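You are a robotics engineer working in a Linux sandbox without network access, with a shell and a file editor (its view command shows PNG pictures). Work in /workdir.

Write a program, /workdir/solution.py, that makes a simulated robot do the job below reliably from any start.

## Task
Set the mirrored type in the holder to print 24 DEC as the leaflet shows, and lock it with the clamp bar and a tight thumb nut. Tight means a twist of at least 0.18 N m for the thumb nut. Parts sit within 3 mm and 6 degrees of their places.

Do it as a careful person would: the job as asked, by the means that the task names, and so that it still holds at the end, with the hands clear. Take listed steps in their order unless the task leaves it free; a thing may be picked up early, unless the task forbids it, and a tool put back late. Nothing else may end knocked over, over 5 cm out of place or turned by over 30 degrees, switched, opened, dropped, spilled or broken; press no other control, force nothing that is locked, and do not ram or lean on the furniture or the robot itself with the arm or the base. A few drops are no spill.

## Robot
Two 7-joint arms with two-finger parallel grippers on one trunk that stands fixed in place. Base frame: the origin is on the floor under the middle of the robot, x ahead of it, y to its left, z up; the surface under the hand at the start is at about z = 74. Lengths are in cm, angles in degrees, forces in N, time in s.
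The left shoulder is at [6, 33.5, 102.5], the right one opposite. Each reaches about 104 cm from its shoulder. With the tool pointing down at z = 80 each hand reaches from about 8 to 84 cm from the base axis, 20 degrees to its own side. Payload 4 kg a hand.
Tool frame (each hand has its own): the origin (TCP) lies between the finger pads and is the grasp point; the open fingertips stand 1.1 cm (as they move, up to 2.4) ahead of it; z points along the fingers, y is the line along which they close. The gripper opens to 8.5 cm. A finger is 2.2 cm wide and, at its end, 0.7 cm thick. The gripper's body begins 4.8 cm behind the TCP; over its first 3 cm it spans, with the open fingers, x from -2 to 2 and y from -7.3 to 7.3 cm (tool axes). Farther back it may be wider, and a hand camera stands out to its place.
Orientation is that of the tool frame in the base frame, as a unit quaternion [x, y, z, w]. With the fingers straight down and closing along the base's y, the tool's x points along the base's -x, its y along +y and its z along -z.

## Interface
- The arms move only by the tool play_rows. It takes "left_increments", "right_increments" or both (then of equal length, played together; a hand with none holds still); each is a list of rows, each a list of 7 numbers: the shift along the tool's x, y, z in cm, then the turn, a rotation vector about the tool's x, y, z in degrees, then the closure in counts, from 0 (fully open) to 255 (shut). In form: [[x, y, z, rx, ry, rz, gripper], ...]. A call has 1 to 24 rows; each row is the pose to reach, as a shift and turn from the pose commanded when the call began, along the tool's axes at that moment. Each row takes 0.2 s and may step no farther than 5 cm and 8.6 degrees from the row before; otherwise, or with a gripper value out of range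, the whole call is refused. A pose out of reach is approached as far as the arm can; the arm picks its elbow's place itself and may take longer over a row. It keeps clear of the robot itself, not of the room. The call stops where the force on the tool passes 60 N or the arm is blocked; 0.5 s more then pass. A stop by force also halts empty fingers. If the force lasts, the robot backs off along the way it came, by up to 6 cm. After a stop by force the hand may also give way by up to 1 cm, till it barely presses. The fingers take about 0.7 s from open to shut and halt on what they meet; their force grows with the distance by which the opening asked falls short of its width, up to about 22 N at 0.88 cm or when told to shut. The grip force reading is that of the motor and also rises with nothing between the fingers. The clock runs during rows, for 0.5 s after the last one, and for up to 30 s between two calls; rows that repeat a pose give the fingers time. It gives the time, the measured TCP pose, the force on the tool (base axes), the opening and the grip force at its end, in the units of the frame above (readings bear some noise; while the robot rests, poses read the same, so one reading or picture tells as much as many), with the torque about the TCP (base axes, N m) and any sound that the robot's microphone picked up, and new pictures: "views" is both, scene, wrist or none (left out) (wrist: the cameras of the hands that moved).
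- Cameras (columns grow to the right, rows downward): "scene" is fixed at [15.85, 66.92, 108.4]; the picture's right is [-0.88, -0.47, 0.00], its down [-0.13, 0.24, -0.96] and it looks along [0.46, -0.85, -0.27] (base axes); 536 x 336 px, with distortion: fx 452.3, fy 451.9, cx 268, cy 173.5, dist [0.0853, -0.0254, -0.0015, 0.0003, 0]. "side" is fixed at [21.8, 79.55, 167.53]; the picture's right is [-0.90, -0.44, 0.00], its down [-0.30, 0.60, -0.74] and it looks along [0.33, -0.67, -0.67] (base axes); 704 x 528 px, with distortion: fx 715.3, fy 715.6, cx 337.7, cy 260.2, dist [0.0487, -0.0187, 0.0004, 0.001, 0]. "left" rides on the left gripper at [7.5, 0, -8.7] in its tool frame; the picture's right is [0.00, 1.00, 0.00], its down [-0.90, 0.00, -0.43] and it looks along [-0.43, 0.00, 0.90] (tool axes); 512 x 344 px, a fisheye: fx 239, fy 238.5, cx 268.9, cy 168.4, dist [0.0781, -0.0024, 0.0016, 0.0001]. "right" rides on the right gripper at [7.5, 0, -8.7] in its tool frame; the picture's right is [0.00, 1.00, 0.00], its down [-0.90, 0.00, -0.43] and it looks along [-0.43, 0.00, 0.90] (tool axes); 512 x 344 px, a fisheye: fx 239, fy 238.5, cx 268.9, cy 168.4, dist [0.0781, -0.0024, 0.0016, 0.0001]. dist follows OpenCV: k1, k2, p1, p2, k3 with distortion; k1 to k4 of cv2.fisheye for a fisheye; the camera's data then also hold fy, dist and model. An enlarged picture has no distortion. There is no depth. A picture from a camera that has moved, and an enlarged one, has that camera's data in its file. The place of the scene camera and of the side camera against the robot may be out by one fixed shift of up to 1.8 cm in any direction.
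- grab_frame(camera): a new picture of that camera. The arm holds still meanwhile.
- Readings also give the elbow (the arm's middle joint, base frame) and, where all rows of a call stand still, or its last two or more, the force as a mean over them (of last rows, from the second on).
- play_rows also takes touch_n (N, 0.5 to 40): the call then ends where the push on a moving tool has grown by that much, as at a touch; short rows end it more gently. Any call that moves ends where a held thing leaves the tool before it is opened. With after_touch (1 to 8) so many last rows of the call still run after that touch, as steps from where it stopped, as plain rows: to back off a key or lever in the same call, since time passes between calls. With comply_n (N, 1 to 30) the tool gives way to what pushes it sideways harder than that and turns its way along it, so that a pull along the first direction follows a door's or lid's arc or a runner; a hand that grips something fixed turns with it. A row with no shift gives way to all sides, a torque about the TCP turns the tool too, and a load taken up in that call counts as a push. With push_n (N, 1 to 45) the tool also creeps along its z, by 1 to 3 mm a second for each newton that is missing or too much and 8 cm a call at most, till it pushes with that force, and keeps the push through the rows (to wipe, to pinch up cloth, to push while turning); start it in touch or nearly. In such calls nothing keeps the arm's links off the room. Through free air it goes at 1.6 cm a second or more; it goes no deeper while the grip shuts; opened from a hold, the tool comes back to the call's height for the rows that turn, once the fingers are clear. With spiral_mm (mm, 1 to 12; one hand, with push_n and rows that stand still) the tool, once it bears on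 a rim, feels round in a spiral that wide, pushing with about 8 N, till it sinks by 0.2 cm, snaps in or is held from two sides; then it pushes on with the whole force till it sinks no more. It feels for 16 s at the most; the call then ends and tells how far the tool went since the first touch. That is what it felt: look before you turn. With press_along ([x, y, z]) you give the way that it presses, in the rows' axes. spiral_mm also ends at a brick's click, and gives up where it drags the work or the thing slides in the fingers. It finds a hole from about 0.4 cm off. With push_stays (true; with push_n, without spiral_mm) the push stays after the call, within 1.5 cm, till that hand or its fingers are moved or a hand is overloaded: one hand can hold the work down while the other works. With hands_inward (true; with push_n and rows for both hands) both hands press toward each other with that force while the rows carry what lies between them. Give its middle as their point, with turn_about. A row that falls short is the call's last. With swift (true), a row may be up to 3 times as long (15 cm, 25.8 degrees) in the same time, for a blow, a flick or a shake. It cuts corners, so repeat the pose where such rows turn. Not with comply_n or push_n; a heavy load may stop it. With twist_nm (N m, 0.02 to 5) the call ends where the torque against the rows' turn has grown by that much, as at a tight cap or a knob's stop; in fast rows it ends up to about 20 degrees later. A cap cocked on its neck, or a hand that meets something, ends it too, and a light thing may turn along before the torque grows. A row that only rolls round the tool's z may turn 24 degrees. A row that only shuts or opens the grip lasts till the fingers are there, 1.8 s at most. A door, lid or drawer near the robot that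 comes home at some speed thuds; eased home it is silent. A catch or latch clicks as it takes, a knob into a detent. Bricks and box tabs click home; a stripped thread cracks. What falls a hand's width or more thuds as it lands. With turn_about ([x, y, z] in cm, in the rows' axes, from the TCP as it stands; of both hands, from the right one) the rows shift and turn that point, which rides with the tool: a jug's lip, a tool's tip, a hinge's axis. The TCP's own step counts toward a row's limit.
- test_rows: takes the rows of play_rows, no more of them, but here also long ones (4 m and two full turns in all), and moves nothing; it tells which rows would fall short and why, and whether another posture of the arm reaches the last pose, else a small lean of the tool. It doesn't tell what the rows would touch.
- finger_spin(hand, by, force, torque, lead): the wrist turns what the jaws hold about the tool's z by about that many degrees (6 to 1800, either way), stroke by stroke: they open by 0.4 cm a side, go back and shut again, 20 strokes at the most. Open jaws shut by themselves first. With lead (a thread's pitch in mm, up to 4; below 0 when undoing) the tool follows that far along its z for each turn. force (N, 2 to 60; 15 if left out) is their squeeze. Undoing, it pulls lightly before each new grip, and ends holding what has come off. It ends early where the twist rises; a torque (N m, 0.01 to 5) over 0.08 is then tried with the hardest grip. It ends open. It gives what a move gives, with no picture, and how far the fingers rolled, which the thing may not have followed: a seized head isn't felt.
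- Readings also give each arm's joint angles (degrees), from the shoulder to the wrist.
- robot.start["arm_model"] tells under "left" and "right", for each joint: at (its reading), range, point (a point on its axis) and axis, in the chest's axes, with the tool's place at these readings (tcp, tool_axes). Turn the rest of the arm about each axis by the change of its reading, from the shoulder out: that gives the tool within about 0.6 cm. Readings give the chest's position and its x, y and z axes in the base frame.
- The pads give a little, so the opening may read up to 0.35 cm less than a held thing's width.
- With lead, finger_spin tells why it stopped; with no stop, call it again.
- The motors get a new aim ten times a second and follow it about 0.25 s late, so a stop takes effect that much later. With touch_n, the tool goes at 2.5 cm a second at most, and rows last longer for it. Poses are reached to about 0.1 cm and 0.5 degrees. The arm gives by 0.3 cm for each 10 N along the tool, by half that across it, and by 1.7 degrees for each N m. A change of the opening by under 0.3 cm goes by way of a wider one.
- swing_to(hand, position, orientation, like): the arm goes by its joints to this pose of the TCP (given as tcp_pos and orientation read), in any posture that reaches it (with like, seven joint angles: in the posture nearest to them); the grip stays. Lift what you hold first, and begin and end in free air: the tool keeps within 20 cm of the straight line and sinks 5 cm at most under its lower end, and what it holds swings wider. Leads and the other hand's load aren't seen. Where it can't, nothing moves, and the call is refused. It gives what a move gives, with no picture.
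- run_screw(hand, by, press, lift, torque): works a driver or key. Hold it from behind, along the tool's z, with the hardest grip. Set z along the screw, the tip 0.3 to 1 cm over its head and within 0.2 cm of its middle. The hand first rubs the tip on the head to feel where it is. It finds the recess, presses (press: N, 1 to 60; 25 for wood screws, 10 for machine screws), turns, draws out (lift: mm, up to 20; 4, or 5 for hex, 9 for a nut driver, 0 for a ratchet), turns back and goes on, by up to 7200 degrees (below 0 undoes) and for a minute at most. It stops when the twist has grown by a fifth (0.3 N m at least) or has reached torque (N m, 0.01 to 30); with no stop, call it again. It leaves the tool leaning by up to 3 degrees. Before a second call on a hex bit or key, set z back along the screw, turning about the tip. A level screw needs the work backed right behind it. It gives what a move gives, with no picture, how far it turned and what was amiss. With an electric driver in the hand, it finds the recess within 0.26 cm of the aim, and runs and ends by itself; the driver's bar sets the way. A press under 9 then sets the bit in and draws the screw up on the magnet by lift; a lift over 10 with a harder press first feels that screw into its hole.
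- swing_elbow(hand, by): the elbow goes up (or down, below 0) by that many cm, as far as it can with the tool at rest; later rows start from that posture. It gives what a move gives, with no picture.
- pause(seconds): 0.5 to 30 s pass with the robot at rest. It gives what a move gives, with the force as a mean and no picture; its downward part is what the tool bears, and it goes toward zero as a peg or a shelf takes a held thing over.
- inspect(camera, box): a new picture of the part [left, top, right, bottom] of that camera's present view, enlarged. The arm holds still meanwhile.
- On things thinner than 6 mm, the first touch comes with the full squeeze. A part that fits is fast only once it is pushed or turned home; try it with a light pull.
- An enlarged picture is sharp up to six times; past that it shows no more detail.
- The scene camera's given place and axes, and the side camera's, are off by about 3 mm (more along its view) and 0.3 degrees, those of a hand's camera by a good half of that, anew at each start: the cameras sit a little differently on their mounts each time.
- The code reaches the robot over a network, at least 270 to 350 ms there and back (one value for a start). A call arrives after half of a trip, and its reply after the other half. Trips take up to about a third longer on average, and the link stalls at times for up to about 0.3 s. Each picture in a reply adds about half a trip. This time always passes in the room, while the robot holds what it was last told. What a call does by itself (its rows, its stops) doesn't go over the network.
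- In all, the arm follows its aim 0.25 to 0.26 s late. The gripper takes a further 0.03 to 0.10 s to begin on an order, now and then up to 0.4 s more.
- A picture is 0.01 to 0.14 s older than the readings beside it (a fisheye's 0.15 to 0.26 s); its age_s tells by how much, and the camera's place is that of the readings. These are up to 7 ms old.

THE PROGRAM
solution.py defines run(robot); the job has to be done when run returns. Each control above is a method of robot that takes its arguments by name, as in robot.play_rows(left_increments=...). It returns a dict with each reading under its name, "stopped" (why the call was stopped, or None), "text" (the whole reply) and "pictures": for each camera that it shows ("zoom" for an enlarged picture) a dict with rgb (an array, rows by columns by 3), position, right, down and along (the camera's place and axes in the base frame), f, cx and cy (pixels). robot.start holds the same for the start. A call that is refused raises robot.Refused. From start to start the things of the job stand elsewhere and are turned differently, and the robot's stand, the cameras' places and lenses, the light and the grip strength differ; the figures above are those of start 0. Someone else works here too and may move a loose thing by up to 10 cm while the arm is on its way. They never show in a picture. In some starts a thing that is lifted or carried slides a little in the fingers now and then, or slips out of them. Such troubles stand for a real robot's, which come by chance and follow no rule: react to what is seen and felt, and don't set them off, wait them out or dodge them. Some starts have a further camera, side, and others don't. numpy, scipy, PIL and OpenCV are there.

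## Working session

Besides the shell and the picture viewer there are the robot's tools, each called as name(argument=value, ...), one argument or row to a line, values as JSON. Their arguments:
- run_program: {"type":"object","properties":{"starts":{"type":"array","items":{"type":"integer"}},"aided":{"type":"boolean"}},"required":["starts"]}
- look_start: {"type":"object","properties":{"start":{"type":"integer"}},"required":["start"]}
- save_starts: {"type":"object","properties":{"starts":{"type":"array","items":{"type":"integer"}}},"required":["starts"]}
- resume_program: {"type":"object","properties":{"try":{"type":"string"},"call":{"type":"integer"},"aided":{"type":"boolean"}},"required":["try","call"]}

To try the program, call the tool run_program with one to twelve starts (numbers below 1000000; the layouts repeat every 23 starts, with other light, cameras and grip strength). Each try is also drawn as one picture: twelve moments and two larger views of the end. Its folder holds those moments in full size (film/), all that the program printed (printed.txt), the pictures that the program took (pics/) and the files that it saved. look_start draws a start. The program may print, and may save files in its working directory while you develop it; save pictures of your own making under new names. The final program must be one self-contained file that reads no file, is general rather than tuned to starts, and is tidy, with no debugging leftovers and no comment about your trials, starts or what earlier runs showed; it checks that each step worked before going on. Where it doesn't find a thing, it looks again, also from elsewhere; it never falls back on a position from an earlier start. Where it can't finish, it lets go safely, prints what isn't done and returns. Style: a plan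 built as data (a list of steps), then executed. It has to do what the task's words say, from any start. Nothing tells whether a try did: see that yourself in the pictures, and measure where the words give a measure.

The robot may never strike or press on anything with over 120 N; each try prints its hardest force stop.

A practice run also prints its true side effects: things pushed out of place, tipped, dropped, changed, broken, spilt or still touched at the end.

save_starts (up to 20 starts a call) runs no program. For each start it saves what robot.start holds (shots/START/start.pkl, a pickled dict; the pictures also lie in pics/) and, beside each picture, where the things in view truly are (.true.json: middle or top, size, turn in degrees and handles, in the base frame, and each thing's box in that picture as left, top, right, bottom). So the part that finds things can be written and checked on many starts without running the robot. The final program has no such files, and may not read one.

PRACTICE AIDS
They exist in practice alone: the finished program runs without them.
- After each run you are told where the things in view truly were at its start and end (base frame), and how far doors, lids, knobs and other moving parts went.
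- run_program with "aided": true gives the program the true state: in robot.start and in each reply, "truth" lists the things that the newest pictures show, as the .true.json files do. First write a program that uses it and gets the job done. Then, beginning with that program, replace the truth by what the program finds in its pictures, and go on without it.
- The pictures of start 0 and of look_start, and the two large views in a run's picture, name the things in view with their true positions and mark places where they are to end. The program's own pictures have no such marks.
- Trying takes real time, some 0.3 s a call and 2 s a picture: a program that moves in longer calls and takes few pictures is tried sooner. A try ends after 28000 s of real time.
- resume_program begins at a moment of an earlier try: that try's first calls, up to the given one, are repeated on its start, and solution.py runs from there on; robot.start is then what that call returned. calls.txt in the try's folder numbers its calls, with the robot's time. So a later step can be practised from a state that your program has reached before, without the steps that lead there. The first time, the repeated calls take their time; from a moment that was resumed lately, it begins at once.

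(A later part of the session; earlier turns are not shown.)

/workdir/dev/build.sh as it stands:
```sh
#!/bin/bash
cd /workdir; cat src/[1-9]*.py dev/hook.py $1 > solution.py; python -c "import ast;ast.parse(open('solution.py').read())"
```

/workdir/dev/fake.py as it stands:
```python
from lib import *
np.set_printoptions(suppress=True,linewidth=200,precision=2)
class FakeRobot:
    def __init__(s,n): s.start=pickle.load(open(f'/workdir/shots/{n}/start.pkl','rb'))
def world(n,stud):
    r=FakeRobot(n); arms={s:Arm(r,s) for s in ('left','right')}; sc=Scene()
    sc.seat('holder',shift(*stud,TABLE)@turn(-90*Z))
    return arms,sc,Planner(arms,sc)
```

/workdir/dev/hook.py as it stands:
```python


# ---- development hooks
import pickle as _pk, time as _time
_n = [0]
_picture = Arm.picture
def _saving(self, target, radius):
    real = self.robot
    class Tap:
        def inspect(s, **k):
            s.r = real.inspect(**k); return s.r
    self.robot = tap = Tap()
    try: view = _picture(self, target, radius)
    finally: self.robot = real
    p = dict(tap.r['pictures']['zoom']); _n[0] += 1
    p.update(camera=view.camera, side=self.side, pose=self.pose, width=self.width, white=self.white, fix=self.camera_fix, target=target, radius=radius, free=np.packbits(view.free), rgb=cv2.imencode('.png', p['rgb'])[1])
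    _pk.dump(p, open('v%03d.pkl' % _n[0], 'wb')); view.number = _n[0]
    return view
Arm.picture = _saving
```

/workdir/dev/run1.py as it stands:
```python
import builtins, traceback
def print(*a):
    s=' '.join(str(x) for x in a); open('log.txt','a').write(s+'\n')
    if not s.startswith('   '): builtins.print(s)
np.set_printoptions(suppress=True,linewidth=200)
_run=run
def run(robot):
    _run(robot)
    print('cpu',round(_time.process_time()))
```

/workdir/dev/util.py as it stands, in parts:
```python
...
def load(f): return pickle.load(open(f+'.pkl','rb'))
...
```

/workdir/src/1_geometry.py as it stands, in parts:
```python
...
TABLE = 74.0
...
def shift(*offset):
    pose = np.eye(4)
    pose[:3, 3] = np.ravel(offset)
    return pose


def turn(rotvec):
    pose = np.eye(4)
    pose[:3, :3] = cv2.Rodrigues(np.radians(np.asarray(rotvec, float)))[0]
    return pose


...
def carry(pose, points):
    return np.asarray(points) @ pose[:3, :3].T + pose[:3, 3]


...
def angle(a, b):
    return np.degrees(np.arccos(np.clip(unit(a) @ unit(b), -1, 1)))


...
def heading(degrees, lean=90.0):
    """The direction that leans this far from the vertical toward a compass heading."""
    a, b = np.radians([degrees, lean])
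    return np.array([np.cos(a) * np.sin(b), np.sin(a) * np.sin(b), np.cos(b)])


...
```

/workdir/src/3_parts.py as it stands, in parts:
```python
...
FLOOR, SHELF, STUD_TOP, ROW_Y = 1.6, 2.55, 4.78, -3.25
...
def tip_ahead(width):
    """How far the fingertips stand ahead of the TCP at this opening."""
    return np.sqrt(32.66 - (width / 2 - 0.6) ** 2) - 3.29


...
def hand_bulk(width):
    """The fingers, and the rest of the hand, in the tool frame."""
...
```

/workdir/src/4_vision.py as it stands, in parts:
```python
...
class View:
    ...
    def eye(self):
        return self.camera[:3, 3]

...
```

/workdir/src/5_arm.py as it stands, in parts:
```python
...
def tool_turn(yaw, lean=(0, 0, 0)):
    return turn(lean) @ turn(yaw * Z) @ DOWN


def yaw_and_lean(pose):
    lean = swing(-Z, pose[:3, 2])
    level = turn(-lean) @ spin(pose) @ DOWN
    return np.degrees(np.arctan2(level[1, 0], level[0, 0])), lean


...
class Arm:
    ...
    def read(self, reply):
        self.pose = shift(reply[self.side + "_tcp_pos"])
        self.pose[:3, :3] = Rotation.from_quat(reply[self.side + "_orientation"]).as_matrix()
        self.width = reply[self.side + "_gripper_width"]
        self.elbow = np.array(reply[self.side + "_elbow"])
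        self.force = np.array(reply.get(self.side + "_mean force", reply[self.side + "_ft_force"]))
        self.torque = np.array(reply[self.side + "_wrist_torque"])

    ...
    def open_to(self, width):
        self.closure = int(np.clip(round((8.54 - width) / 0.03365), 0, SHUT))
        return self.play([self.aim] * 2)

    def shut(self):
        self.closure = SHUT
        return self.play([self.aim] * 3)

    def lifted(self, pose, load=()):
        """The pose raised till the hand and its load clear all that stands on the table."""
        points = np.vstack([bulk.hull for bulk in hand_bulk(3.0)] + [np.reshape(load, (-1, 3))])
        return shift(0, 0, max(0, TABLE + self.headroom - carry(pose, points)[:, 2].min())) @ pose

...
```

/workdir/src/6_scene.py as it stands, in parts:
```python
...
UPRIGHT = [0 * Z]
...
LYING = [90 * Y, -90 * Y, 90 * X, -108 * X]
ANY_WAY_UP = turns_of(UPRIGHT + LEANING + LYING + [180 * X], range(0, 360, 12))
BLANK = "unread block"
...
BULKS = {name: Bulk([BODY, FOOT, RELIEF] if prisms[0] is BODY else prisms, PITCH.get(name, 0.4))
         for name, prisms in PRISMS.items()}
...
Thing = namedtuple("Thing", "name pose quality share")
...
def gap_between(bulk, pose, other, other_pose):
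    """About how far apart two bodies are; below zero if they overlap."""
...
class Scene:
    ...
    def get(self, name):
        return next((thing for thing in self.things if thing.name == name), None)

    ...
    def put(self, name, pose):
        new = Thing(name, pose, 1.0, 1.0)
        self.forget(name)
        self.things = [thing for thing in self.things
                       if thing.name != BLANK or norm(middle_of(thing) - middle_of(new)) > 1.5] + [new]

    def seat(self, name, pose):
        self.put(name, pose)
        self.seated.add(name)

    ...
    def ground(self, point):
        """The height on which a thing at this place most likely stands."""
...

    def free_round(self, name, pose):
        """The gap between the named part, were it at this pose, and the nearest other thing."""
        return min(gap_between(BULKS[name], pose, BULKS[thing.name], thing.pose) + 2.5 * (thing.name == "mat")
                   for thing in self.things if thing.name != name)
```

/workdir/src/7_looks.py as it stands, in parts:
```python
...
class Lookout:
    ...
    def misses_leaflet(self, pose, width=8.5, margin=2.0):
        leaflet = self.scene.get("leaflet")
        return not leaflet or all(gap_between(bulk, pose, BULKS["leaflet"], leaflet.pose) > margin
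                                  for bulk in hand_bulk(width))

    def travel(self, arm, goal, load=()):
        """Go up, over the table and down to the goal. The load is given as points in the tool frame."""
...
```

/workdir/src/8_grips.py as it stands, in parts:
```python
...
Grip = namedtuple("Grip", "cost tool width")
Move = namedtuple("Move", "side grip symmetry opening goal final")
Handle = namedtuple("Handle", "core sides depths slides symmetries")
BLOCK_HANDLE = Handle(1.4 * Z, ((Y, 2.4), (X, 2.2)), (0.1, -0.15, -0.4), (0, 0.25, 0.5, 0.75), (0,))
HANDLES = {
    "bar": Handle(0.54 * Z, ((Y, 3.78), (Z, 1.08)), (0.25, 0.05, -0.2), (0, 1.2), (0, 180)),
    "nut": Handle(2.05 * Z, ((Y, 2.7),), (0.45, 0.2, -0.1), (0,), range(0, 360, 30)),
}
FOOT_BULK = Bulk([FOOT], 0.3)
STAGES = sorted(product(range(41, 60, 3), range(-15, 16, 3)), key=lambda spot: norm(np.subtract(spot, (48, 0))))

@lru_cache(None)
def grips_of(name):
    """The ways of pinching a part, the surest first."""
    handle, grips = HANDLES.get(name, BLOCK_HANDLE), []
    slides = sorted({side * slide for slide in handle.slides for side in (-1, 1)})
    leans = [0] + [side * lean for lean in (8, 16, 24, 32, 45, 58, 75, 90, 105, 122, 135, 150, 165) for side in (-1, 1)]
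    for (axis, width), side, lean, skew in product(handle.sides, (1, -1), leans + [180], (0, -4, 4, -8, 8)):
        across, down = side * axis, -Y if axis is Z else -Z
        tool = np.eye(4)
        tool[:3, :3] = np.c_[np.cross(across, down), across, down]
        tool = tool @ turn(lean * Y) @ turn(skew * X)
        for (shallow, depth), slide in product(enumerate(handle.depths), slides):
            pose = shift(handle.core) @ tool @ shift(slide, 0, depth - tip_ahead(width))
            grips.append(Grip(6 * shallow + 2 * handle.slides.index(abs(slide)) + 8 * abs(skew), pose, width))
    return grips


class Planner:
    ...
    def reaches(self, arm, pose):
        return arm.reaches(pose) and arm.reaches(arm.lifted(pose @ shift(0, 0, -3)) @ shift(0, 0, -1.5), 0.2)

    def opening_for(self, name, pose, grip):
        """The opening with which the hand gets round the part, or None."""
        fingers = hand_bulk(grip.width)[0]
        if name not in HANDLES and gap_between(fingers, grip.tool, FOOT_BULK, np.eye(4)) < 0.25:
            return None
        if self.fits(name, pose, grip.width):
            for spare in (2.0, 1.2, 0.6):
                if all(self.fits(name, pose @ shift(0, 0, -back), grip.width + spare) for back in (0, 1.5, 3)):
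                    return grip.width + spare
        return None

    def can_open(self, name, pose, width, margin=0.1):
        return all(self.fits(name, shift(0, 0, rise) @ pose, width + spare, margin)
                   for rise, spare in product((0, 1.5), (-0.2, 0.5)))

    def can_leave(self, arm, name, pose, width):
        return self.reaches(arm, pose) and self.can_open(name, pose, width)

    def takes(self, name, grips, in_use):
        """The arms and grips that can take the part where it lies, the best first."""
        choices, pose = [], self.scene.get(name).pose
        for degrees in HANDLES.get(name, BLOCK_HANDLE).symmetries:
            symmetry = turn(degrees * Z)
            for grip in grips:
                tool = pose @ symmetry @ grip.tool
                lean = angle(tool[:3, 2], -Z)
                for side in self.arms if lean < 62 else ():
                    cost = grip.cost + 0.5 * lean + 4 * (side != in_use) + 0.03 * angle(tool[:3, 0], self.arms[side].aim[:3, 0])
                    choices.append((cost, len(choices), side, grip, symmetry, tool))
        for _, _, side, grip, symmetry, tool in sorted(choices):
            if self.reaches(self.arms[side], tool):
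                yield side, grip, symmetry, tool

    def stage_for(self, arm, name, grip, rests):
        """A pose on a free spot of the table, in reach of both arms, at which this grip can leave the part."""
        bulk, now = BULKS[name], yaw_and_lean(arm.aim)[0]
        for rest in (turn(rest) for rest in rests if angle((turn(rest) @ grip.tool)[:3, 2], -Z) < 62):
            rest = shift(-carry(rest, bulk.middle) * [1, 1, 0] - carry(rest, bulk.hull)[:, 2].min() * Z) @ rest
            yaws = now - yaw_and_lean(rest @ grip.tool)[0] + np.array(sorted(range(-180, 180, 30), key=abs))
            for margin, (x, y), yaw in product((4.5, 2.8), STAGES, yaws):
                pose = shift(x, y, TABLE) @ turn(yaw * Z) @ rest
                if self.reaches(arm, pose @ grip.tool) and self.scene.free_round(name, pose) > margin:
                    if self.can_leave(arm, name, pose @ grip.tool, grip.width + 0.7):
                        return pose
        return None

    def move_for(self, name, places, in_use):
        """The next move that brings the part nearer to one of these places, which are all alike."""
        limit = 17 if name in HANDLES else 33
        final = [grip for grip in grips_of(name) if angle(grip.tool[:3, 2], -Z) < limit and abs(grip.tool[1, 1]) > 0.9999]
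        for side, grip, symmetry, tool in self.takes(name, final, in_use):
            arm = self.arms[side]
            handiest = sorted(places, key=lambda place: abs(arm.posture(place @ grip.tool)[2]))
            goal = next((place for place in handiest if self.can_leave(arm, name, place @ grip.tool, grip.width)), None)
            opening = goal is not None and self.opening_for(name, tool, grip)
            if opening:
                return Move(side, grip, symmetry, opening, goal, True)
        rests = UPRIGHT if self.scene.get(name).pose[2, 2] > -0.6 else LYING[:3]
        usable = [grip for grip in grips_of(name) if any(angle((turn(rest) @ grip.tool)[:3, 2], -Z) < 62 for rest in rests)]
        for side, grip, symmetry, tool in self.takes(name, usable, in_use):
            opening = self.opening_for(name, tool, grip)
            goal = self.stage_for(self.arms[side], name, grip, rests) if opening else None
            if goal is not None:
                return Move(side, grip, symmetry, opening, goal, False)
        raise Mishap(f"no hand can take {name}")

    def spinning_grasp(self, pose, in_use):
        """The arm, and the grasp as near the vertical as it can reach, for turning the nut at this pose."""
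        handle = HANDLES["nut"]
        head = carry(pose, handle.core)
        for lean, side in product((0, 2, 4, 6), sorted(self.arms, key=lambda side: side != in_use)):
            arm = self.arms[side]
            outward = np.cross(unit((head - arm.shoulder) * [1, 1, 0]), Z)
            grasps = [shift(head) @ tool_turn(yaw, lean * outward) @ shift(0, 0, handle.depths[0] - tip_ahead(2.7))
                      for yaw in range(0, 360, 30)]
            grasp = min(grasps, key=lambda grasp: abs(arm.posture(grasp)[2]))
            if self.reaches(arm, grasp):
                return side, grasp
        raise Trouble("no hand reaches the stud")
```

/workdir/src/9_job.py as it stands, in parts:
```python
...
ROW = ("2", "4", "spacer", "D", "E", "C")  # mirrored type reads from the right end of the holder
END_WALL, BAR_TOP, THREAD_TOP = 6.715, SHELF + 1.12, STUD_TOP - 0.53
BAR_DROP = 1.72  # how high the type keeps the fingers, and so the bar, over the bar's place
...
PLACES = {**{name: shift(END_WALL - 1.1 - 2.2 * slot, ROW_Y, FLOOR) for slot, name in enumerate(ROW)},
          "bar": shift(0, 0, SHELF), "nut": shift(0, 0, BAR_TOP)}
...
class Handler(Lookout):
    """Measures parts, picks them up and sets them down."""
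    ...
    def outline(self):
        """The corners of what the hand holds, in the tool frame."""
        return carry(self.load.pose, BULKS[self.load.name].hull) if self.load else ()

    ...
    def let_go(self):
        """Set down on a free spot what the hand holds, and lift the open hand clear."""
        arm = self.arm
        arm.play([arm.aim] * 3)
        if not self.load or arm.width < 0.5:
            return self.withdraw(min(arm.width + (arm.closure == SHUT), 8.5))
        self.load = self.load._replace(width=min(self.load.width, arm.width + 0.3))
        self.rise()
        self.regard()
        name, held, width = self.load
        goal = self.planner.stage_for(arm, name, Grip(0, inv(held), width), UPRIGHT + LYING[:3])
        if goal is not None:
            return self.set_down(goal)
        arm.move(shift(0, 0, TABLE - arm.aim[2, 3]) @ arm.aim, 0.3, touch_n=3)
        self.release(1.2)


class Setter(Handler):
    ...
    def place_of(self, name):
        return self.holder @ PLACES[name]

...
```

```bash
cd /workdir; python - <<'EOF'
def sub(path, old, new):
    s=open(path).read()
    assert s.count(old)==1, (path, old, s.count(old))
    open(path,'w').write(s.replace(old,new))
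sub('src/8_grips.py','''Handle = namedtuple("Handle", "core sides depths slides symmetries")
BLOCK_HANDLE = Handle(1.4 * Z, ((Y, 2.4), (X, 2.2)), (0.1, -0.15, -0.4), (0, 0.25, 0.5, 0.75), (0,))
HANDLES = {
    "bar": Handle(0.54 * Z, ((Y, 3.78), (Z, 1.08)), (0.25, 0.05, -0.2), (0, 1.2), (0, 180)),
    "nut": Handle(2.05 * Z, ((Y, 2.7),), (0.45, 0.2, -0.1), (0,), range(0, 360, 30)),
}
''','''# A handle tells where a part may be pinched, and how it may be left halfway to being the right way up.
Handle = namedtuple("Handle", "core sides depths slides symmetries halfway")
BLOCK_HANDLE = Handle(1.4 * Z, ((Y, 2.4), (X, 2.2)), (0.1, -0.15, -0.4), (0, 0.25, 0.5, 0.75), (0,), LYING[:3])
HANDLES = {
    "bar": Handle(0.54 * Z, ((Y, 3.78), (Z, 1.08)), (0.25, 0.05, -0.2), (0, 1.2), (0, 180), [60 * X, -60 * X]),
    "nut": Handle(2.05 * Z, ((Y, 2.7),), (0.9, 0.45, 0.2, -0.1), (0,), range(0, 360, 30), LYING[:2]),
}
''')
sub('src/8_grips.py','''        rests = UPRIGHT if self.scene.get(name).pose[2, 2] > -0.6 else LYING[:3]
        usable = [grip for grip in grips_of(name) if any(angle((turn(rest) @ grip.tool)[:3, 2], -Z) < 62 for rest in rests)]
        for side, grip, symmetry, tool in self.takes(name, usable, in_use):
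            opening = self.opening_for(name, tool, grip)
            goal = self.stage_for(self.arms[side], name, grip, rests) if opening else None
            if goal is not None:
                return Move(side, grip, symmetry, opening, goal, False)
''','''        for rests in (UPRIGHT, handle_of(name).halfway):
            usable = [grip for grip in grips_of(name) if any(points_down(turn(rest) @ grip.tool) for rest in rests)]
            for side, grip, symmetry, tool in self.takes(name, usable, in_use):
                opening = self.opening_for(name, tool, grip)
                goal = self.stage_for(self.arms[side], name, grip, rests) if opening else None
                if goal is not None:
                    return Move(side, grip, symmetry, opening, goal, False)
''')
sub('src/8_grips.py','''for rest in rests if angle((turn(rest) @ grip.tool)[:3, 2], -Z) < 62):''','''for rest in rests if points_down(turn(rest) @ grip.tool)):''')
sub('src/8_grips.py','''@lru_cache(None)
def grips_of(name):''','''def handle_of(name):
    return HANDLES.get(name, BLOCK_HANDLE)


def points_down(tool, within=62):
    return angle(tool[:3, 2], -Z) < within


@lru_cache(None)
def grips_of(name):''')
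sub('src/8_grips.py','''self.arms if lean < 62 else ():''','''self.arms if points_down(tool) else ():''')
sub('src/8_grips.py','''if angle(grip.tool[:3, 2], -Z) < limit and''','''if points_down(grip.tool, limit) and''')
sub('src/8_grips.py','''        handle = HANDLES["nut"]
        head = carry(pose, handle.core)
''','''        head = carry(pose, HANDLES["nut"].core)
''')
sub('src/8_grips.py','handle.depths[0] - tip_ahead(2.7)','0.45 - tip_ahead(2.7)')
sub('src/9_job.py','UPRIGHT + LYING[:3])','UPRIGHT + handle_of(name).halfway)')
sub('src/3_parts.py' if 0 else 'src/6_scene.py','LYING + [180 * X]','LYING + [66 * X, 180 * X]')
for p in ('src/8_grips.py','src/9_job.py'):
    s=open(p).read().replace('HANDLES.get(name, BLOCK_HANDLE)','handle_of(name)').replace('    return handle_of(name)\n','    return HANDLES.get(name, BLOCK_HANDLE)\n'); open(p,'w').write(s)
EOF
grep -n "handle_of" src/*.py; cd dev; cat > t15.py <<'EOF'
from fake import *
import collections
rng=np.random.default_rng(int(sys.argv[2])); which=sys.argv[1].split(',')
STUDS=[(61.7,2.5),(61.7,12.5),(66.7,7.5),(66.7,-2.5),(71.7,-7.5),(71.7,7.5)]
res=collections.Counter()
for it in range(int(sys.argv[3])):
    stud=STUDS[rng.integers(len(STUDS))]; name=which[it%len(which)]
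    arms,sc,pl=world(0,stud); H=sc.get('holder').pose
    order=[*ROW,'bar','nut']
    for n in order[:order.index(name)]: sc.seat(n,H@PLACES[n])
    if name=='nut':
        for a in arms.values(): a.headroom=STUD_TOP+3
    sx,sy=stud
    for dy in (-25,25): sc.things.append(Thing('mat',shift(sx-3.7,sy+dy,TABLE)@turn(-90*Z),1,1))
    for n,dx,dy in (('N',-6.4,31),('A',-6.4,19),('5',-6.4,-19),('6',0.2,-28)): sc.put(n,shift(sx+dx,sy+dy,TABLE+.6)@turn(-87*Z))
    sc.put('leaflet',shift(sx+20,sy-2,TABLE)@turn(-90*Z)@turn(63*X))
    rests={'bar':[0*Z,0*Z,90*X],'nut':[0*Z,90*Y,66*Y,180*X]}.get(name,[0*Z,*LYING,180*X])
    k=rng.integers(len(rests)); rest=rests[k]
    for _ in range(1000):
        p=np.r_[rng.uniform(40,sx+10),np.clip(sy+rng.uniform(-36,36),-45,45),0]
        R=turn(rng.uniform(0,360)*Z)@turn(rest); b=BULKS[name]
        g=sc.ground(p); g=TABLE+.6 if g>TABLE+.3 else TABLE
        pose=shift(p-carry(R,b.middle)*[1,1,0]+(g+.02-carry(R,b.hull)[:,2].min())*Z)@R
        if min(gap_between(b,pose,BULKS[t.name],t.pose) for t in sc.things)>0.005: break
    sc.put(name,pose)
    places={'bar':[H@PLACES['bar']@shift(0,0,BAR_DROP)],'nut':[H@shift(0,0,THREAD_TOP)@turn(d*Z) for d in range(0,360,30)]}.get(name,[H@PLACES[name]])
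    side='right'; t0=time.time(); out='loop'; log=[]
    for r in range(5):
        try: m=pl.move_for(name,places,side)
        except Mishap: out='none%d'%r; break
        side=m.side; log.append((side[0],round(angle(m.grip.tool[:3,2],-Z)),m.grip.cost))
        if m.final: out='ok%d'%r; break
        goal=m.goal
        if name=='bar' and goal[2,2]<.9: goal=shift(*goal[:2,3],TABLE)@turn(np.degrees(np.arctan2(goal[1,0],goal[0,0]))*Z)
        sc.put(name,goal)
    res[name,tuple(np.array(rest).tolist()),out]+=1
    gap=min(gap_between(b,pose,BULKS[t.name],t.pose) for t in sc.things if t.name not in(name,'mat'))
    if not out.startswith('ok') or time.time()-t0>8: print(it,name,stud,p,rest,'top',pose[:3,2],out,log,'gap %.1f'%gap,'t %.1f'%(time.time()-t0),flush=True)
for k in sorted(res): print(k,res[k])
EOF
(timeout 500 python t15.py nut,bar 1 100 > ../tmp/o1.txt &) ; timeout 500 python t15.py 2,spacer,C 2 100 > ../tmp/o2.txt; sleep 5; cat ../tmp/o1.txt ../tmp/o2.txt
```

```text
src/8_grips.py:17:def handle_of(name):
src/8_grips.py:28:    handle, grips = handle_of(name), []
src/8_grips.py:76:        for degrees in handle_of(name).symmetries:
src/8_grips.py:112:        for rests in (UPRIGHT, handle_of(name).halfway):
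src/9_job.py:89:        core, planned = handle_of(name).core, inv(move.grip.tool)
src/9_job.py:182:        goal = self.planner.stage_for(arm, name, Grip(0, inv(held), width), UPRIGHT + handle_of(name).halfway)
src/9_job.py:213:            turns = handle_of(name).symmetries
22 nut (66.7, 7.5) [56.73 13.73  0.  ] [ 0. 66.  0.] top [ 0.49 -0.77  0.41] ok1 [('r', 58, 12), ('l', 0, 0)] gap 2.0 t 11.8
36 nut (61.7, 2.5) [65.1  10.07  0.  ] [ 0. 90.  0.] top [ 0.64 -0.77  0.  ] none0 [] gap 0.2 t 8.6
48 nut (66.7, 7.5) [ 62.84 -20.1    0.  ] [180.   0.   0.] top [ 0. -0. -1.] none0 [] gap 1.4 t 5.4
62 nut (61.7, 2.5) [45.09 -1.68  0.  ] [180.   0.   0.] top [ 0.  0. -1.] ok2 [('r', 150, 18), ('r', 58, 6), ('r', 0, 0)] gap 8.4 t 11.1
69 bar (61.7, 12.5) [51.13 45.    0.  ] [0. 0. 0.] top [0. 0. 1.] none0 [] gap 0.7 t 10.3
76 nut (66.7, 7.5) [53.26 11.37  0.  ] [ 0. 90.  0.] top [ 0.89 -0.45  0.  ] loop [('r', 90, 0), ('r', 90, 0), ('r', 90, 0), ('r', 90, 0), ('r', 90, 0)] gap 4.5 t 33.6
80 nut (66.7, 7.5) [72.6  36.72  0.  ] [180.   0.   0.] top [-0. -0. -1.] none0 [] gap 7.8 t 3.6
84 nut (71.7, 7.5) [55.14 35.05  0.  ] [ 0. 66.  0.] top [0.24 0.88 0.41] ok1 [('l', 58, 0), ('l', 0, 0)] gap 6.7 t 11.3
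90 nut (66.7, 7.5) [57.3  34.26  0.  ] [ 0. 90.  0.] top [0.65 0.76 0.  ] loop [('l', 90, 0), ('l', 90, 0), ('l', 90, 0), ('l', 90, 0), ('l', 90, 0)] gap 1.6 t 12.5
96 nut (71.7, -7.5) [ 54.85 -28.08   0.  ] [ 0. 66.  0.] top [0.41 0.82 0.41] ok1 [('r', 58, 0), ('r', 0, 0)] gap 6.6 t 12.6
98 nut (61.7, 2.5) [ 56.41 -24.24   0.  ] [180.   0.   0.] top [-0.  0. -1.] none0 [] gap 2.8 t 5.4
('bar', (0.0, 0.0, 0.0), 'none0') 1
('bar', (0.0, 0.0, 0.0), 'ok0') 32
('bar', (0.0, 0.0, 0.0), 'ok1') 1
('bar', (90.0, 0.0, 0.0), 'ok1') 16
('nut', (0.0, 0.0, 0.0), 'ok0') 15
('nut', (0.0, 66.0, 0.0), 'ok0') 4
('nut', (0.0, 66.0, 0.0), 'ok1') 8
('nut', (0.0, 90.0, 0.0), 'loop') 2
('nut', (0.0, 90.0, 0.0), 'none0') 1
('nut', (0.0, 90.0, 0.0), 'ok1') 9
('nut', (0.0, 90.0, 0.0), 'ok2') 1
('nut', (180.0, 0.0, 0.0), 'none0') 3
('nut', (180.0, 0.0, 0.0), 'ok2') 7
1 spacer (66.7, 7.5) [ 66.74 -14.97   0.  ] [90.  0.  0.] top [ 0.34 -0.94  0.  ] ok2 [('r', 75, 6), ('r', 58, 4), ('r', 0, 2)] gap 2.7 t 14.2
3 2 (61.7, 12.5) [70.67 25.68  0.  ] [90.  0.  0.] top [0.63 0.78 0.  ] ok2 [('l', 75, 6), ('l', 58, 4), ('l', 0, 0)] gap 5.4 t 13.5
7 spacer (66.7, 7.5) [64.95 32.65  0.  ] [180.   0.   0.] top [-0.  0. -1.] none0 [] gap 3.2 t 6.6
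11 C (66.7, -2.5) [56.75 26.14  0.  ] [-108.   -0.   -0.] top [ 0.82  0.49 -0.31] none0 [] gap 0.7 t 5.7
17 C (71.7, 7.5) [61.12 40.96  0.  ] [90.  0.  0.] top [ 0.99 -0.15  0.  ] ok2 [('l', 75, 6), ('l', 58, 4), ('l', 0, 2)] gap 1.4 t 9.5
19 spacer (66.7, 7.5) [40.36 31.08  0.  ] [180.   0.   0.] top [ 0. -0. -1.] none0 [] gap 16.2 t 6.5
23 C (71.7, -7.5) [ 80.11 -39.22   0.  ] [ 0. 90.  0.] top [0.25 0.97 0.  ] none0 [] gap 4.3 t 6.3
24 2 (71.7, 7.5) [ 72.14 -23.89   0.  ] [90.  0.  0.] top [ 0.92 -0.4   0.  ] none0 [] gap 0.5 t 5.6
26 C (61.7, 12.5) [41.67 45.    0.  ] [-108.   -0.   -0.] top [ 0.63 -0.71 -0.31] none0 [] gap 9.3 t 5.0
28 spacer (66.7, -2.5) [69.53 20.83  0.  ] [ -0. -90.  -0.] top [0.96 0.29 0.  ] ok2 [('l', 75, 82), ('l', 58, 18), ('l', 0, 2)] gap 5.3 t 8.5
29 C (66.7, -2.5) [ 75.51 -35.33   0.  ] [-108.   -0.   -0.] top [ 0.64  0.7  -0.31] none0 [] gap 4.6 t 5.8
30 2 (66.7, -2.5) [ 66.19 -24.63   0.  ] [90.  0.  0.] top [-0.3   0.95  0.  ] ok2 [('r', 75, 6), ('r', 58, 4), ('r', 0, 0)] gap 2.1 t 9.9
35 C (66.7, -2.5) [65.43 25.68  0.  ] [90.  0.  0.] top [ 1.   -0.05  0.  ] ok2 [('l', 75, 6), ('l', 58, 4), ('l', 0, 2)] gap 1.7 t 8.2
37 spacer (71.7, 7.5) [70.79 41.54  0.  ] [-108.   -0.   -0.] top [-0.95 -0.11 -0.31] none0 [] gap 2.2 t 8.5
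39 2 (71.7, -7.5) [60.57 22.29  0.  ] [-108.   -0.   -0.] top [ 0.95 -0.08 -0.31] none0 [] gap 1.2 t 7.8
40 spacer (66.7, 7.5) [ 44.1  -14.41   0.  ] [180.   0.   0.] top [ 0. -0. -1.] none0 [] gap 12.2 t 7.5
41 C (71.7, 7.5) [ 80.15 -27.49   0.  ] [-108.   -0.   -0.] top [ 0.92  0.23 -0.31] none0 [] gap 5.9 t 6.4
42 2 (71.7, -7.5) [ 77.87 -24.03   0.  ] [-108.   -0.   -0.] top [ 0.93 -0.21 -0.31] none0 [] gap 5.5 t 5.8
44 C (71.7, -7.5) [51.82 -8.41  0.  ] [-108.   -0.   -0.] top [ 0.6   0.74 -0.31] ok1 [('l', 58, 2), ('l', 0, 2)] gap 5.1 t 12.3
48 2 (71.7, 7.5) [ 51.06 -27.65   0.  ] [-108.   -0.   -0.] top [ 0.59  0.74 -0.31] none0 [] gap 17.0 t 106.3
49 spacer (61.7, 12.5) [ 45.4  -12.44   0.  ] [180.   0.   0.] top [ 0.  0. -1.] none0 [] gap 7.2 t 7.2
53 C (61.7, 12.5) [47.72 14.4   0.  ] [ -0. -90.  -0.] top [ 0.89 -0.46  0.  ] ok2 [('r', 58, 18), ('r', 58, 18), ('l', 0, 2)] gap 4.8 t 16.8
55 spacer (61.7, 2.5) [69.79 10.97  0.  ] [ 0. 90.  0.] top [0.54 0.84 0.  ] none0 [] gap 3.4 t 6.8
60 2 (66.7, -2.5) [ 64.07 -22.86   0.  ] [ -0. -90.  -0.] top [-0.99 -0.14  0.  ] none0 [] gap 0.3 t 7.8
62 C (66.7, 7.5) [41.85  9.09  0.  ] [180.   0.   0.] top [ 0.  0. -1.] none0 [] gap 10.1 t 7.1
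64 spacer (71.7, -7.5) [ 44.55 -12.55   0.  ] [180.   0.   0.] top [ 0.  0. -1.] none0 [] gap 13.0 t 6.7
67 spacer (66.7, 7.5) [73.74  6.22  0.  ] [-108.   -0.   -0.] top [ 0.8  -0.51 -0.31] none0 [] gap 2.3 t 5.2
69 2 (71.7, 7.5) [78.26 30.3   0.  ] [90.  0.  0.] top [0.83 0.55 0.  ] none0 [] gap 6.0 t 6.4
71 C (66.7, -2.5) [68.22  9.18  0.  ] [180.   0.   0.] top [-0. -0. -1.] none0 [] gap 1.4 t 6.9
73 spacer (71.7, -7.5) [ 53.61 -36.88   0.  ] [180.   0.   0.] top [-0.  0. -1.] none0 [] gap 11.3 t 6.3
78 2 (66.7, 7.5) [56.67 -8.2   0.  ] [-108.   -0.   -0.] top [ 0.89 -0.34 -0.31] none0 [] gap 0.9 t 5.7
80 C (66.7, 7.5) [67.46 34.93  0.  ] [-108.   -0.   -0.] top [ 0.46  0.84 -0.31] none0 [] gap 3.5 t 5.9
```

```bash
cd /workdir; python - <<'EOF'
def sub(path, old, new):
    s=open(path).read()
    assert s.count(old)==1, (path, old, s.count(old))
    open(path,'w').write(s.replace(old,new))
sub('src/8_grips.py','(0,), LYING[:3])','(0,), LYING)')
sub('src/8_grips.py','''        fingers = hand_bulk(grip.width)[0]
        if name not in HANDLES and gap_between(fingers, grip.tool, FOOT_BULK, np.eye(4)) < 0.25:
            return None
        if self.fits''','''        if self.fits''')
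sub('src/8_grips.py','''            grips.append(Grip(6 * shallow''','''            if name in HANDLES or axis is X or gap_between(hand_bulk(width)[0], pose, FOOT_BULK, np.eye(4)) > 0.25:
                grips.append(Grip(6 * shallow''')
s=open('src/8_grips.py').read()
a=s.index('    def stage_for'); b=s.index('    def move_for')
s=s[:a]+'''    def free_spots(self, name):
        """The few spots, in reach of both arms, with the most room for the part."""
        def room(spot):
            gaps = [BULKS[thing.name].gaps(carry(inv(thing.pose), [[*spot, TABLE + 0.5]])).min() + 2.5 * (thing.name == "mat")
                    for thing in self.scene.things if thing.name != name]
            return min(*gaps, BULKS[name].radius + 4.5)

        return sorted(STAGES, key=room, reverse=True)[:6]

    def stage_for(self, arm, name, grip, rests, spots):
        """A pose on one of the spots at which this grip can leave the part. A lying part gets its top to one side."""
        bulk, now = BULKS[name], yaw_and_lean(arm.aim)[0]
        for rest in (turn(rest) for rest in rests if points_down(turn(rest) @ grip.tool)):
            rest = shift(-carry(rest, bulk.middle) * [1, 1, 0] - carry(rest, bulk.hull)[:, 2].min() * Z) @ rest
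            if not self.can_open(name, shift(0, 0, TABLE) @ rest @ grip.tool, grip.width + 0.7):
                continue
            yaws = now - yaw_and_lean(rest @ grip.tool)[0] + np.array(sorted(range(-180, 180, 30), key=abs))
            for spot, yaw in product(spots, yaws):
                pose = shift(*spot, TABLE) @ turn(yaw * Z) @ rest
                if -0.65 < pose[0, 2] < 0.1 and self.can_leave(arm, name, pose @ grip.tool, grip.width + 0.7):
                    return pose
        return None

'''+s[b:]
open('src/8_grips.py','w').write(s)
sub('src/8_grips.py','''        for rests in (UPRIGHT, handle_of''','''        spots = self.free_spots(name)
        for rests in (UPRIGHT, handle_of''')
sub('src/8_grips.py','name, grip, rests) if opening','name, grip, rests, spots) if opening')
sub('src/9_job.py','''        goal = self.planner.stage_for(arm, name, Grip(0, inv(held), width), UPRIGHT + handle_of(name).halfway)
''','''        rests, spots = UPRIGHT + handle_of(name).halfway, self.planner.free_spots(name)
        goal = self.planner.stage_for(arm, name, Grip(0, inv(held), width), rests, spots)
''')
s=open('src/6_scene.py').read()
a=s.index('\n    def free_round'); s=s[:a]
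open('src/6_scene.py','w').write(s)
EOF
cd dev; (timeout 500 python t15.py nut,bar 1 100 > ../tmp/o1.txt &) ; timeout 500 python t15.py 2,spacer,C 2 100 > ../tmp/o2.txt; sleep 5; cat ../tmp/o1.txt ../tmp/o2.txt
```

```text
36 nut (61.7, 2.5) [65.1  10.07  0.  ] [ 0. 90.  0.] top [ 0.64 -0.77  0.  ] none0 [] gap 0.2 t 8.1
48 nut (66.7, 7.5) [ 62.84 -20.1    0.  ] [180.   0.   0.] top [ 0. -0. -1.] none0 [] gap 1.4 t 5.6
69 bar (61.7, 12.5) [51.13 45.    0.  ] [0. 0. 0.] top [0. 0. 1.] none0 [] gap 0.7 t 9.9
80 nut (66.7, 7.5) [72.6  36.72  0.  ] [180.   0.   0.] top [-0. -0. -1.] none0 [] gap 7.8 t 3.2
98 nut (61.7, 2.5) [ 56.41 -24.24   0.  ] [180.   0.   0.] top [-0.  0. -1.] none0 [] gap 2.8 t 5.2
('bar', (0.0, 0.0, 0.0), 'none0') 1
('bar', (0.0, 0.0, 0.0), 'ok0') 32
('bar', (0.0, 0.0, 0.0), 'ok1') 1
('bar', (90.0, 0.0, 0.0), 'ok1') 16
('nut', (0.0, 0.0, 0.0), 'ok0') 15
('nut', (0.0, 66.0, 0.0), 'ok0') 4
('nut', (0.0, 66.0, 0.0), 'ok1') 8
('nut', (0.0, 90.0, 0.0), 'none0') 1
('nut', (0.0, 90.0, 0.0), 'ok1') 9
('nut', (0.0, 90.0, 0.0), 'ok2') 3
('nut', (180.0, 0.0, 0.0), 'none0') 3
('nut', (180.0, 0.0, 0.0), 'ok2') 7
23 C (71.7, -7.5) [ 80.11 -39.22   0.  ] [ 0. 90.  0.] top [0.25 0.97 0.  ] none0 [] gap 4.3 t 4.3
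24 2 (71.7, 7.5) [ 72.14 -23.89   0.  ] [90.  0.  0.] top [ 0.92 -0.4   0.  ] none0 [] gap 0.5 t 5.0
55 spacer (61.7, 2.5) [69.79 10.97  0.  ] [ 0. 90.  0.] top [0.54 0.84 0.  ] none0 [] gap 3.4 t 4.0
60 2 (66.7, -2.5) [ 64.07 -22.86   0.  ] [ -0. -90.  -0.] top [-0.99 -0.14  0.  ] none0 [] gap 0.3 t 4.3
('2', (-108.0, -0.0, -0.0), 'ok1') 6
('2', (-108.0, -0.0, -0.0), 'ok2') 4
('2', (-0.0, -90.0, -0.0), 'none0') 1
('2', (-0.0, -90.0, -0.0), 'ok0') 2
('2', (-0.0, -90.0, -0.0), 'ok1') 2
('2', (0.0, 0.0, 0.0), 'ok0') 5
('2', (0.0, 90.0, 0.0), 'ok0') 1
('2', (0.0, 90.0, 0.0), 'ok1') 5
('2', (90.0, 0.0, 0.0), 'none0') 1
('2', (90.0, 0.0, 0.0), 'ok1') 3
('2', (90.0, 0.0, 0.0), 'ok2') 3
('2', (180.0, 0.0, 0.0), 'ok2') 1
('C', (-108.0, -0.0, -0.0), 'ok1') 6
('C', (-108.0, -0.0, -0.0), 'ok2') 5
('C', (-0.0, -90.0, -0.0), 'ok1') 1
('C', (-0.0, -90.0, -0.0), 'ok2') 2
('C', (0.0, 0.0, 0.0), 'ok0') 1
('C', (0.0, 0.0, 0.0), 'ok1') 2
('C', (0.0, 90.0, 0.0), 'none0') 1
('C', (0.0, 90.0, 0.0), 'ok1') 6
('C', (90.0, 0.0, 0.0), 'ok1') 4
('C', (90.0, 0.0, 0.0), 'ok2') 2
('C', (180.0, 0.0, 0.0), 'ok2') 3
('spacer', (-108.0, -0.0, -0.0), 'ok2') 2
('spacer', (-0.0, -90.0, -0.0), 'ok1') 5
('spacer', (-0.0, -90.0, -0.0), 'ok2') 2
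('spacer', (0.0, 0.0, 0.0), 'ok0') 3
('spacer', (0.0, 90.0, 0.0), 'none0') 1
('spacer', (0.0, 90.0, 0.0), 'ok0') 1
('spacer', (0.0, 90.0, 0.0), 'ok1') 7
('spacer', (0.0, 90.0, 0.0), 'ok2') 1
('spacer', (90.0, 0.0, 0.0), 'ok1') 4
('spacer', (180.0, 0.0, 0.0), 'ok2') 7
```

```bash
cd /workdir/dev; cat > t16.py <<'EOF'
from fake import *
stud=(61.7,2.5); name='spacer'
arms,sc,pl=world(0,stud); H=sc.get('holder').pose; sx,sy=stud
for dy in (-25,25): sc.things.append(Thing('mat',shift(sx-3.7,sy+dy,TABLE)@turn(-90*Z),1,1))
sc.put('leaflet',shift(sx+20,sy-2,TABLE)@turn(-90*Z)@turn(63*X))
R=turn(np.degrees(np.arctan2(.84,.54))*Z)@turn(90*Y); b=BULKS[name]; p=np.array([69.79,10.97,0])
sc.put(name,shift(p-carry(R,b.middle)*[1,1,0]+(TABLE+.02-carry(R,b.hull)[:,2].min())*Z)@R)
spots=pl.free_spots(name)
for rests in (UPRIGHT,LYING):
    usable = [grip for grip in grips_of(name) if any(points_down(turn(rest) @ grip.tool) for rest in rests)]
    for i,(side,grip,sym,tool) in enumerate(pl.takes(name,usable,'right')):
        f,r=hand_bulk(grip.width)
        print(side,grip.cost,grip.width,round(angle(grip.tool[:3,2],-Z)),round(angle(tool[:3,2],-Z)),tool[:3,0],'room',round(sc.room(f,tool,name),2),round(sc.room(r,tool,name),2),pl.opening_for(name,tool,grip),pl.stage_for(arms[side],name,grip,rests,spots) is not None)
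        if i>15: break
    print()
import collections
print(sorted(collections.Counter((round(angle(g.tool[:3,2],-Z)),round(float(np.sign(g.tool[0,2])))) for g in grips_of(name) if g.width==2.4 and abs(g.tool[1,1])>.9999).items()))
EOF
python t16.py
```

```text
[((0, 0), 42), ((8, -1), 34), ((8, 1), 34), ((16, -1), 30), ((16, 1), 30), ((24, -1), 18), ((24, 1), 18), ((32, -1), 12), ((32, 1), 12), ((45, -1), 6), ((45, 1), 6), ((58, -1), 2), ((58, 1), 2)]
```

```bash
cd /workdir; sed -i 's/(0, 0.25, 0.5, 0.75), (0,), LYING)/(0, 0.25, 0.5, 0.75, 0.95), (0,), LYING)/; s/(0.9, 0.45, 0.2, -0.1), (0,)/(0.9, 0.45, 0.2, -0.1, -0.4), (0,)/' src/8_grips.py; cd dev; (timeout 560 python t15.py nut,nut,bar 3 150 > ../tmp/o1.txt &) ; timeout 560 python t15.py 2,spacer,C,E 4 200 > ../tmp/o2.txt; sleep 5; cat ../tmp/o1.txt ../tmp/o2.txt | grep -v "ok[0-9]') "
```

```text
17 bar (71.7, -7.5) [67.92  4.68  0.  ] [0. 0. 0.] top [0. 0. 1.] none0 [] gap 0.2 t 15.8
34 nut (61.7, 12.5) [67.78 45.    0.  ] [180.   0.   0.] top [ 0. -0. -1.] none0 [] gap 8.0 t 4.2
84 nut (61.7, 2.5) [ 58.68 -30.84   0.  ] [ 0. 66.  0.] top [-0.14  0.9   0.41] ok1 [('r', 58, 0), ('r', 0, 0)] gap 2.0 t 9.5
94 nut (71.7, -7.5) [76.38 -7.16  0.  ] [ 0. 90.  0.] top [-0.59  0.81  0.  ] none0 [] gap 0.9 t 12.4
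106 nut (66.7, -2.5) [ 63.98 -21.95   0.  ] [ 0. 66.  0.] top [-0.91  0.01  0.41] ok1 [('r', 45, 56), ('r', 0, 0)] gap 0.1 t 10.3
('bar', (0.0, 0.0, 0.0), 'none0') 1
('nut', (0.0, 90.0, 0.0), 'none0') 1
('nut', (180.0, 0.0, 0.0), 'none0') 1
0 2 (71.7, -7.5) [61.32 26.79  0.  ] [180.   0.   0.] top [ 0. -0. -1.] ok2 [('l', 165, 0), ('l', 58, 2), ('r', 0, 0)] gap 1.4 t 9.8
2 C (71.7, -7.5) [62.68 21.46  0.  ] [180.   0.   0.] top [ 0.  0. -1.] ok2 [('r', 165, 2), ('r', 58, 2), ('r', 0, 2)] gap 0.2 t 8.9
9 spacer (66.7, -2.5) [ 56.88 -12.45   0.  ] [ 0. 90.  0.] top [0.48 0.88 0.  ] ok2 [('r', 90, 8), ('r', 58, 14), ('r', 0, 2)] gap 2.3 t 8.3
13 spacer (61.7, 2.5) [53.61  2.48  0.  ] [180.   0.   0.] top [-0. -0. -1.] none0 [] gap 0.9 t 11.5
31 E (66.7, 7.5) [42.44 38.11  0.  ] [-108.   -0.   -0.] top [ 0.89 -0.33 -0.31] ok2 [('l', 105, 0), ('l', 58, 2), ('l', 0, 2)] gap 13.4 t 8.3
34 C (61.7, 12.5) [60.06 33.07  0.  ] [180.   0.   0.] top [-0. -0. -1.] ok2 [('l', 165, 0), ('l', 58, 2), ('l', 0, 2)] gap 1.4 t 8.4
45 spacer (66.7, -2.5) [ 69.19 -11.76   0.  ] [ -0. -90.  -0.] top [-0.75  0.66  0.  ] none0 [] gap 0.2 t 6.7
47 E (66.7, -2.5) [51.48 -0.33  0.  ] [-108.   -0.   -0.] top [ 0.35  0.89 -0.31] ok2 [('r', 105, 0), ('r', 58, 2), ('r', 0, 2)] gap 6.0 t 10.5
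61 spacer (66.7, -2.5) [69.02 23.88  0.  ] [180.   0.   0.] top [-0.  0. -1.] ok2 [('l', 165, 0), ('l', 58, 2), ('l', 0, 2)] gap 5.0 t 8.0
75 E (61.7, 2.5) [ 68.29 -31.69   0.  ] [180.   0.   0.] top [-0. -0. -1.] ok2 [('r', 165, 0), ('r', 58, 2), ('r', 0, 2)] gap 3.6 t 8.0
88 2 (61.7, 12.5) [44.54  4.3   0.  ] [180.   0.   0.] top [ 0.  0. -1.] ok2 [('l', 165, 0), ('l', 58, 2), ('l', 0, 0)] gap 8.3 t 8.3
89 spacer (66.7, -2.5) [ 69.87 -35.24   0.  ] [-108.   -0.   -0.] top [-0.92  0.25 -0.31] ok2 [('r', 105, 0), ('r', 58, 2), ('r', 0, 2)] gap 1.8 t 8.9
114 C (66.7, 7.5) [67.06 29.68  0.  ] [ -0. -90.  -0.] top [0.79 0.62 0.  ] ok2 [('l', 90, 8), ('l', 58, 14), ('l', 0, 2)] gap 3.0 t 8.5
127 E (61.7, 2.5) [52.86 23.09  0.  ] [90.  0.  0.] top [ 0.07 -1.    0.  ] ok2 [('l', 90, 6), ('l', 58, 0), ('l', 0, 2)] gap 0.0 t 9.8
143 E (61.7, 2.5) [51.42 34.31  0.  ] [90.  0.  0.] top [0.26 0.97 0.  ] ok2 [('r', 122, 52), ('r', 58, 0), ('r', 0, 2)] gap 1.2 t 12.5
149 spacer (66.7, -2.5) [ 58.78 -12.41   0.  ] [180.   0.   0.] top [ 0.  0. -1.] ok2 [('r', 165, 0), ('r', 58, 2), ('r', 0, 2)] gap 0.9 t 8.4
```

```bash
cd /workdir; cat > dev/run3.py <<'EOF'
# practice only: let go of parts on the way, to exercise the recovery
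import collections as _c
_rng=np.random.default_rng(int(_time.time())%100000)
_drops=_c.Counter(); _bring=Handler.bring
MOST_MISHAPS=40
def _dropping(self, goal):
    name=self.load.name; arm=self.arm
    if _drops[name]<DROPS.get(name,1) and norm((goal-self.place_of(name))[:2,3])<1.5:
        _drops[name]+=1
        end=goal@inv(self.load.pose)
        for _ in range(50):
            t=min(1,_rng.uniform(.2,1.15)); yaw=yaw_and_lean(arm.aim)[0]
            pose=arm.lifted(shift(arm.aim[:3,3]*(1-t)+t*end[:3,3])@tool_turn(yaw,_rng.uniform(0,45)*heading(_rng.uniform(0,360))),self.outline())
            if arm.reaches(pose,2) and self.misses_leaflet(pose): break
        self.travel(arm,pose,self.outline())
        print('DROP',name,(inv(self.holder)@arm.pose@self.load.pose)[:3,3].round(1))
        arm.open_to(8.5); arm.shut()
    return _bring(self, goal)
Handler.bring=_dropping
DROPS={'nut':3,'bar':2,'spacer':2}
EOF
dev/build.sh "dev/run1.py dev/run3.py"
```

```text
(no output)
```

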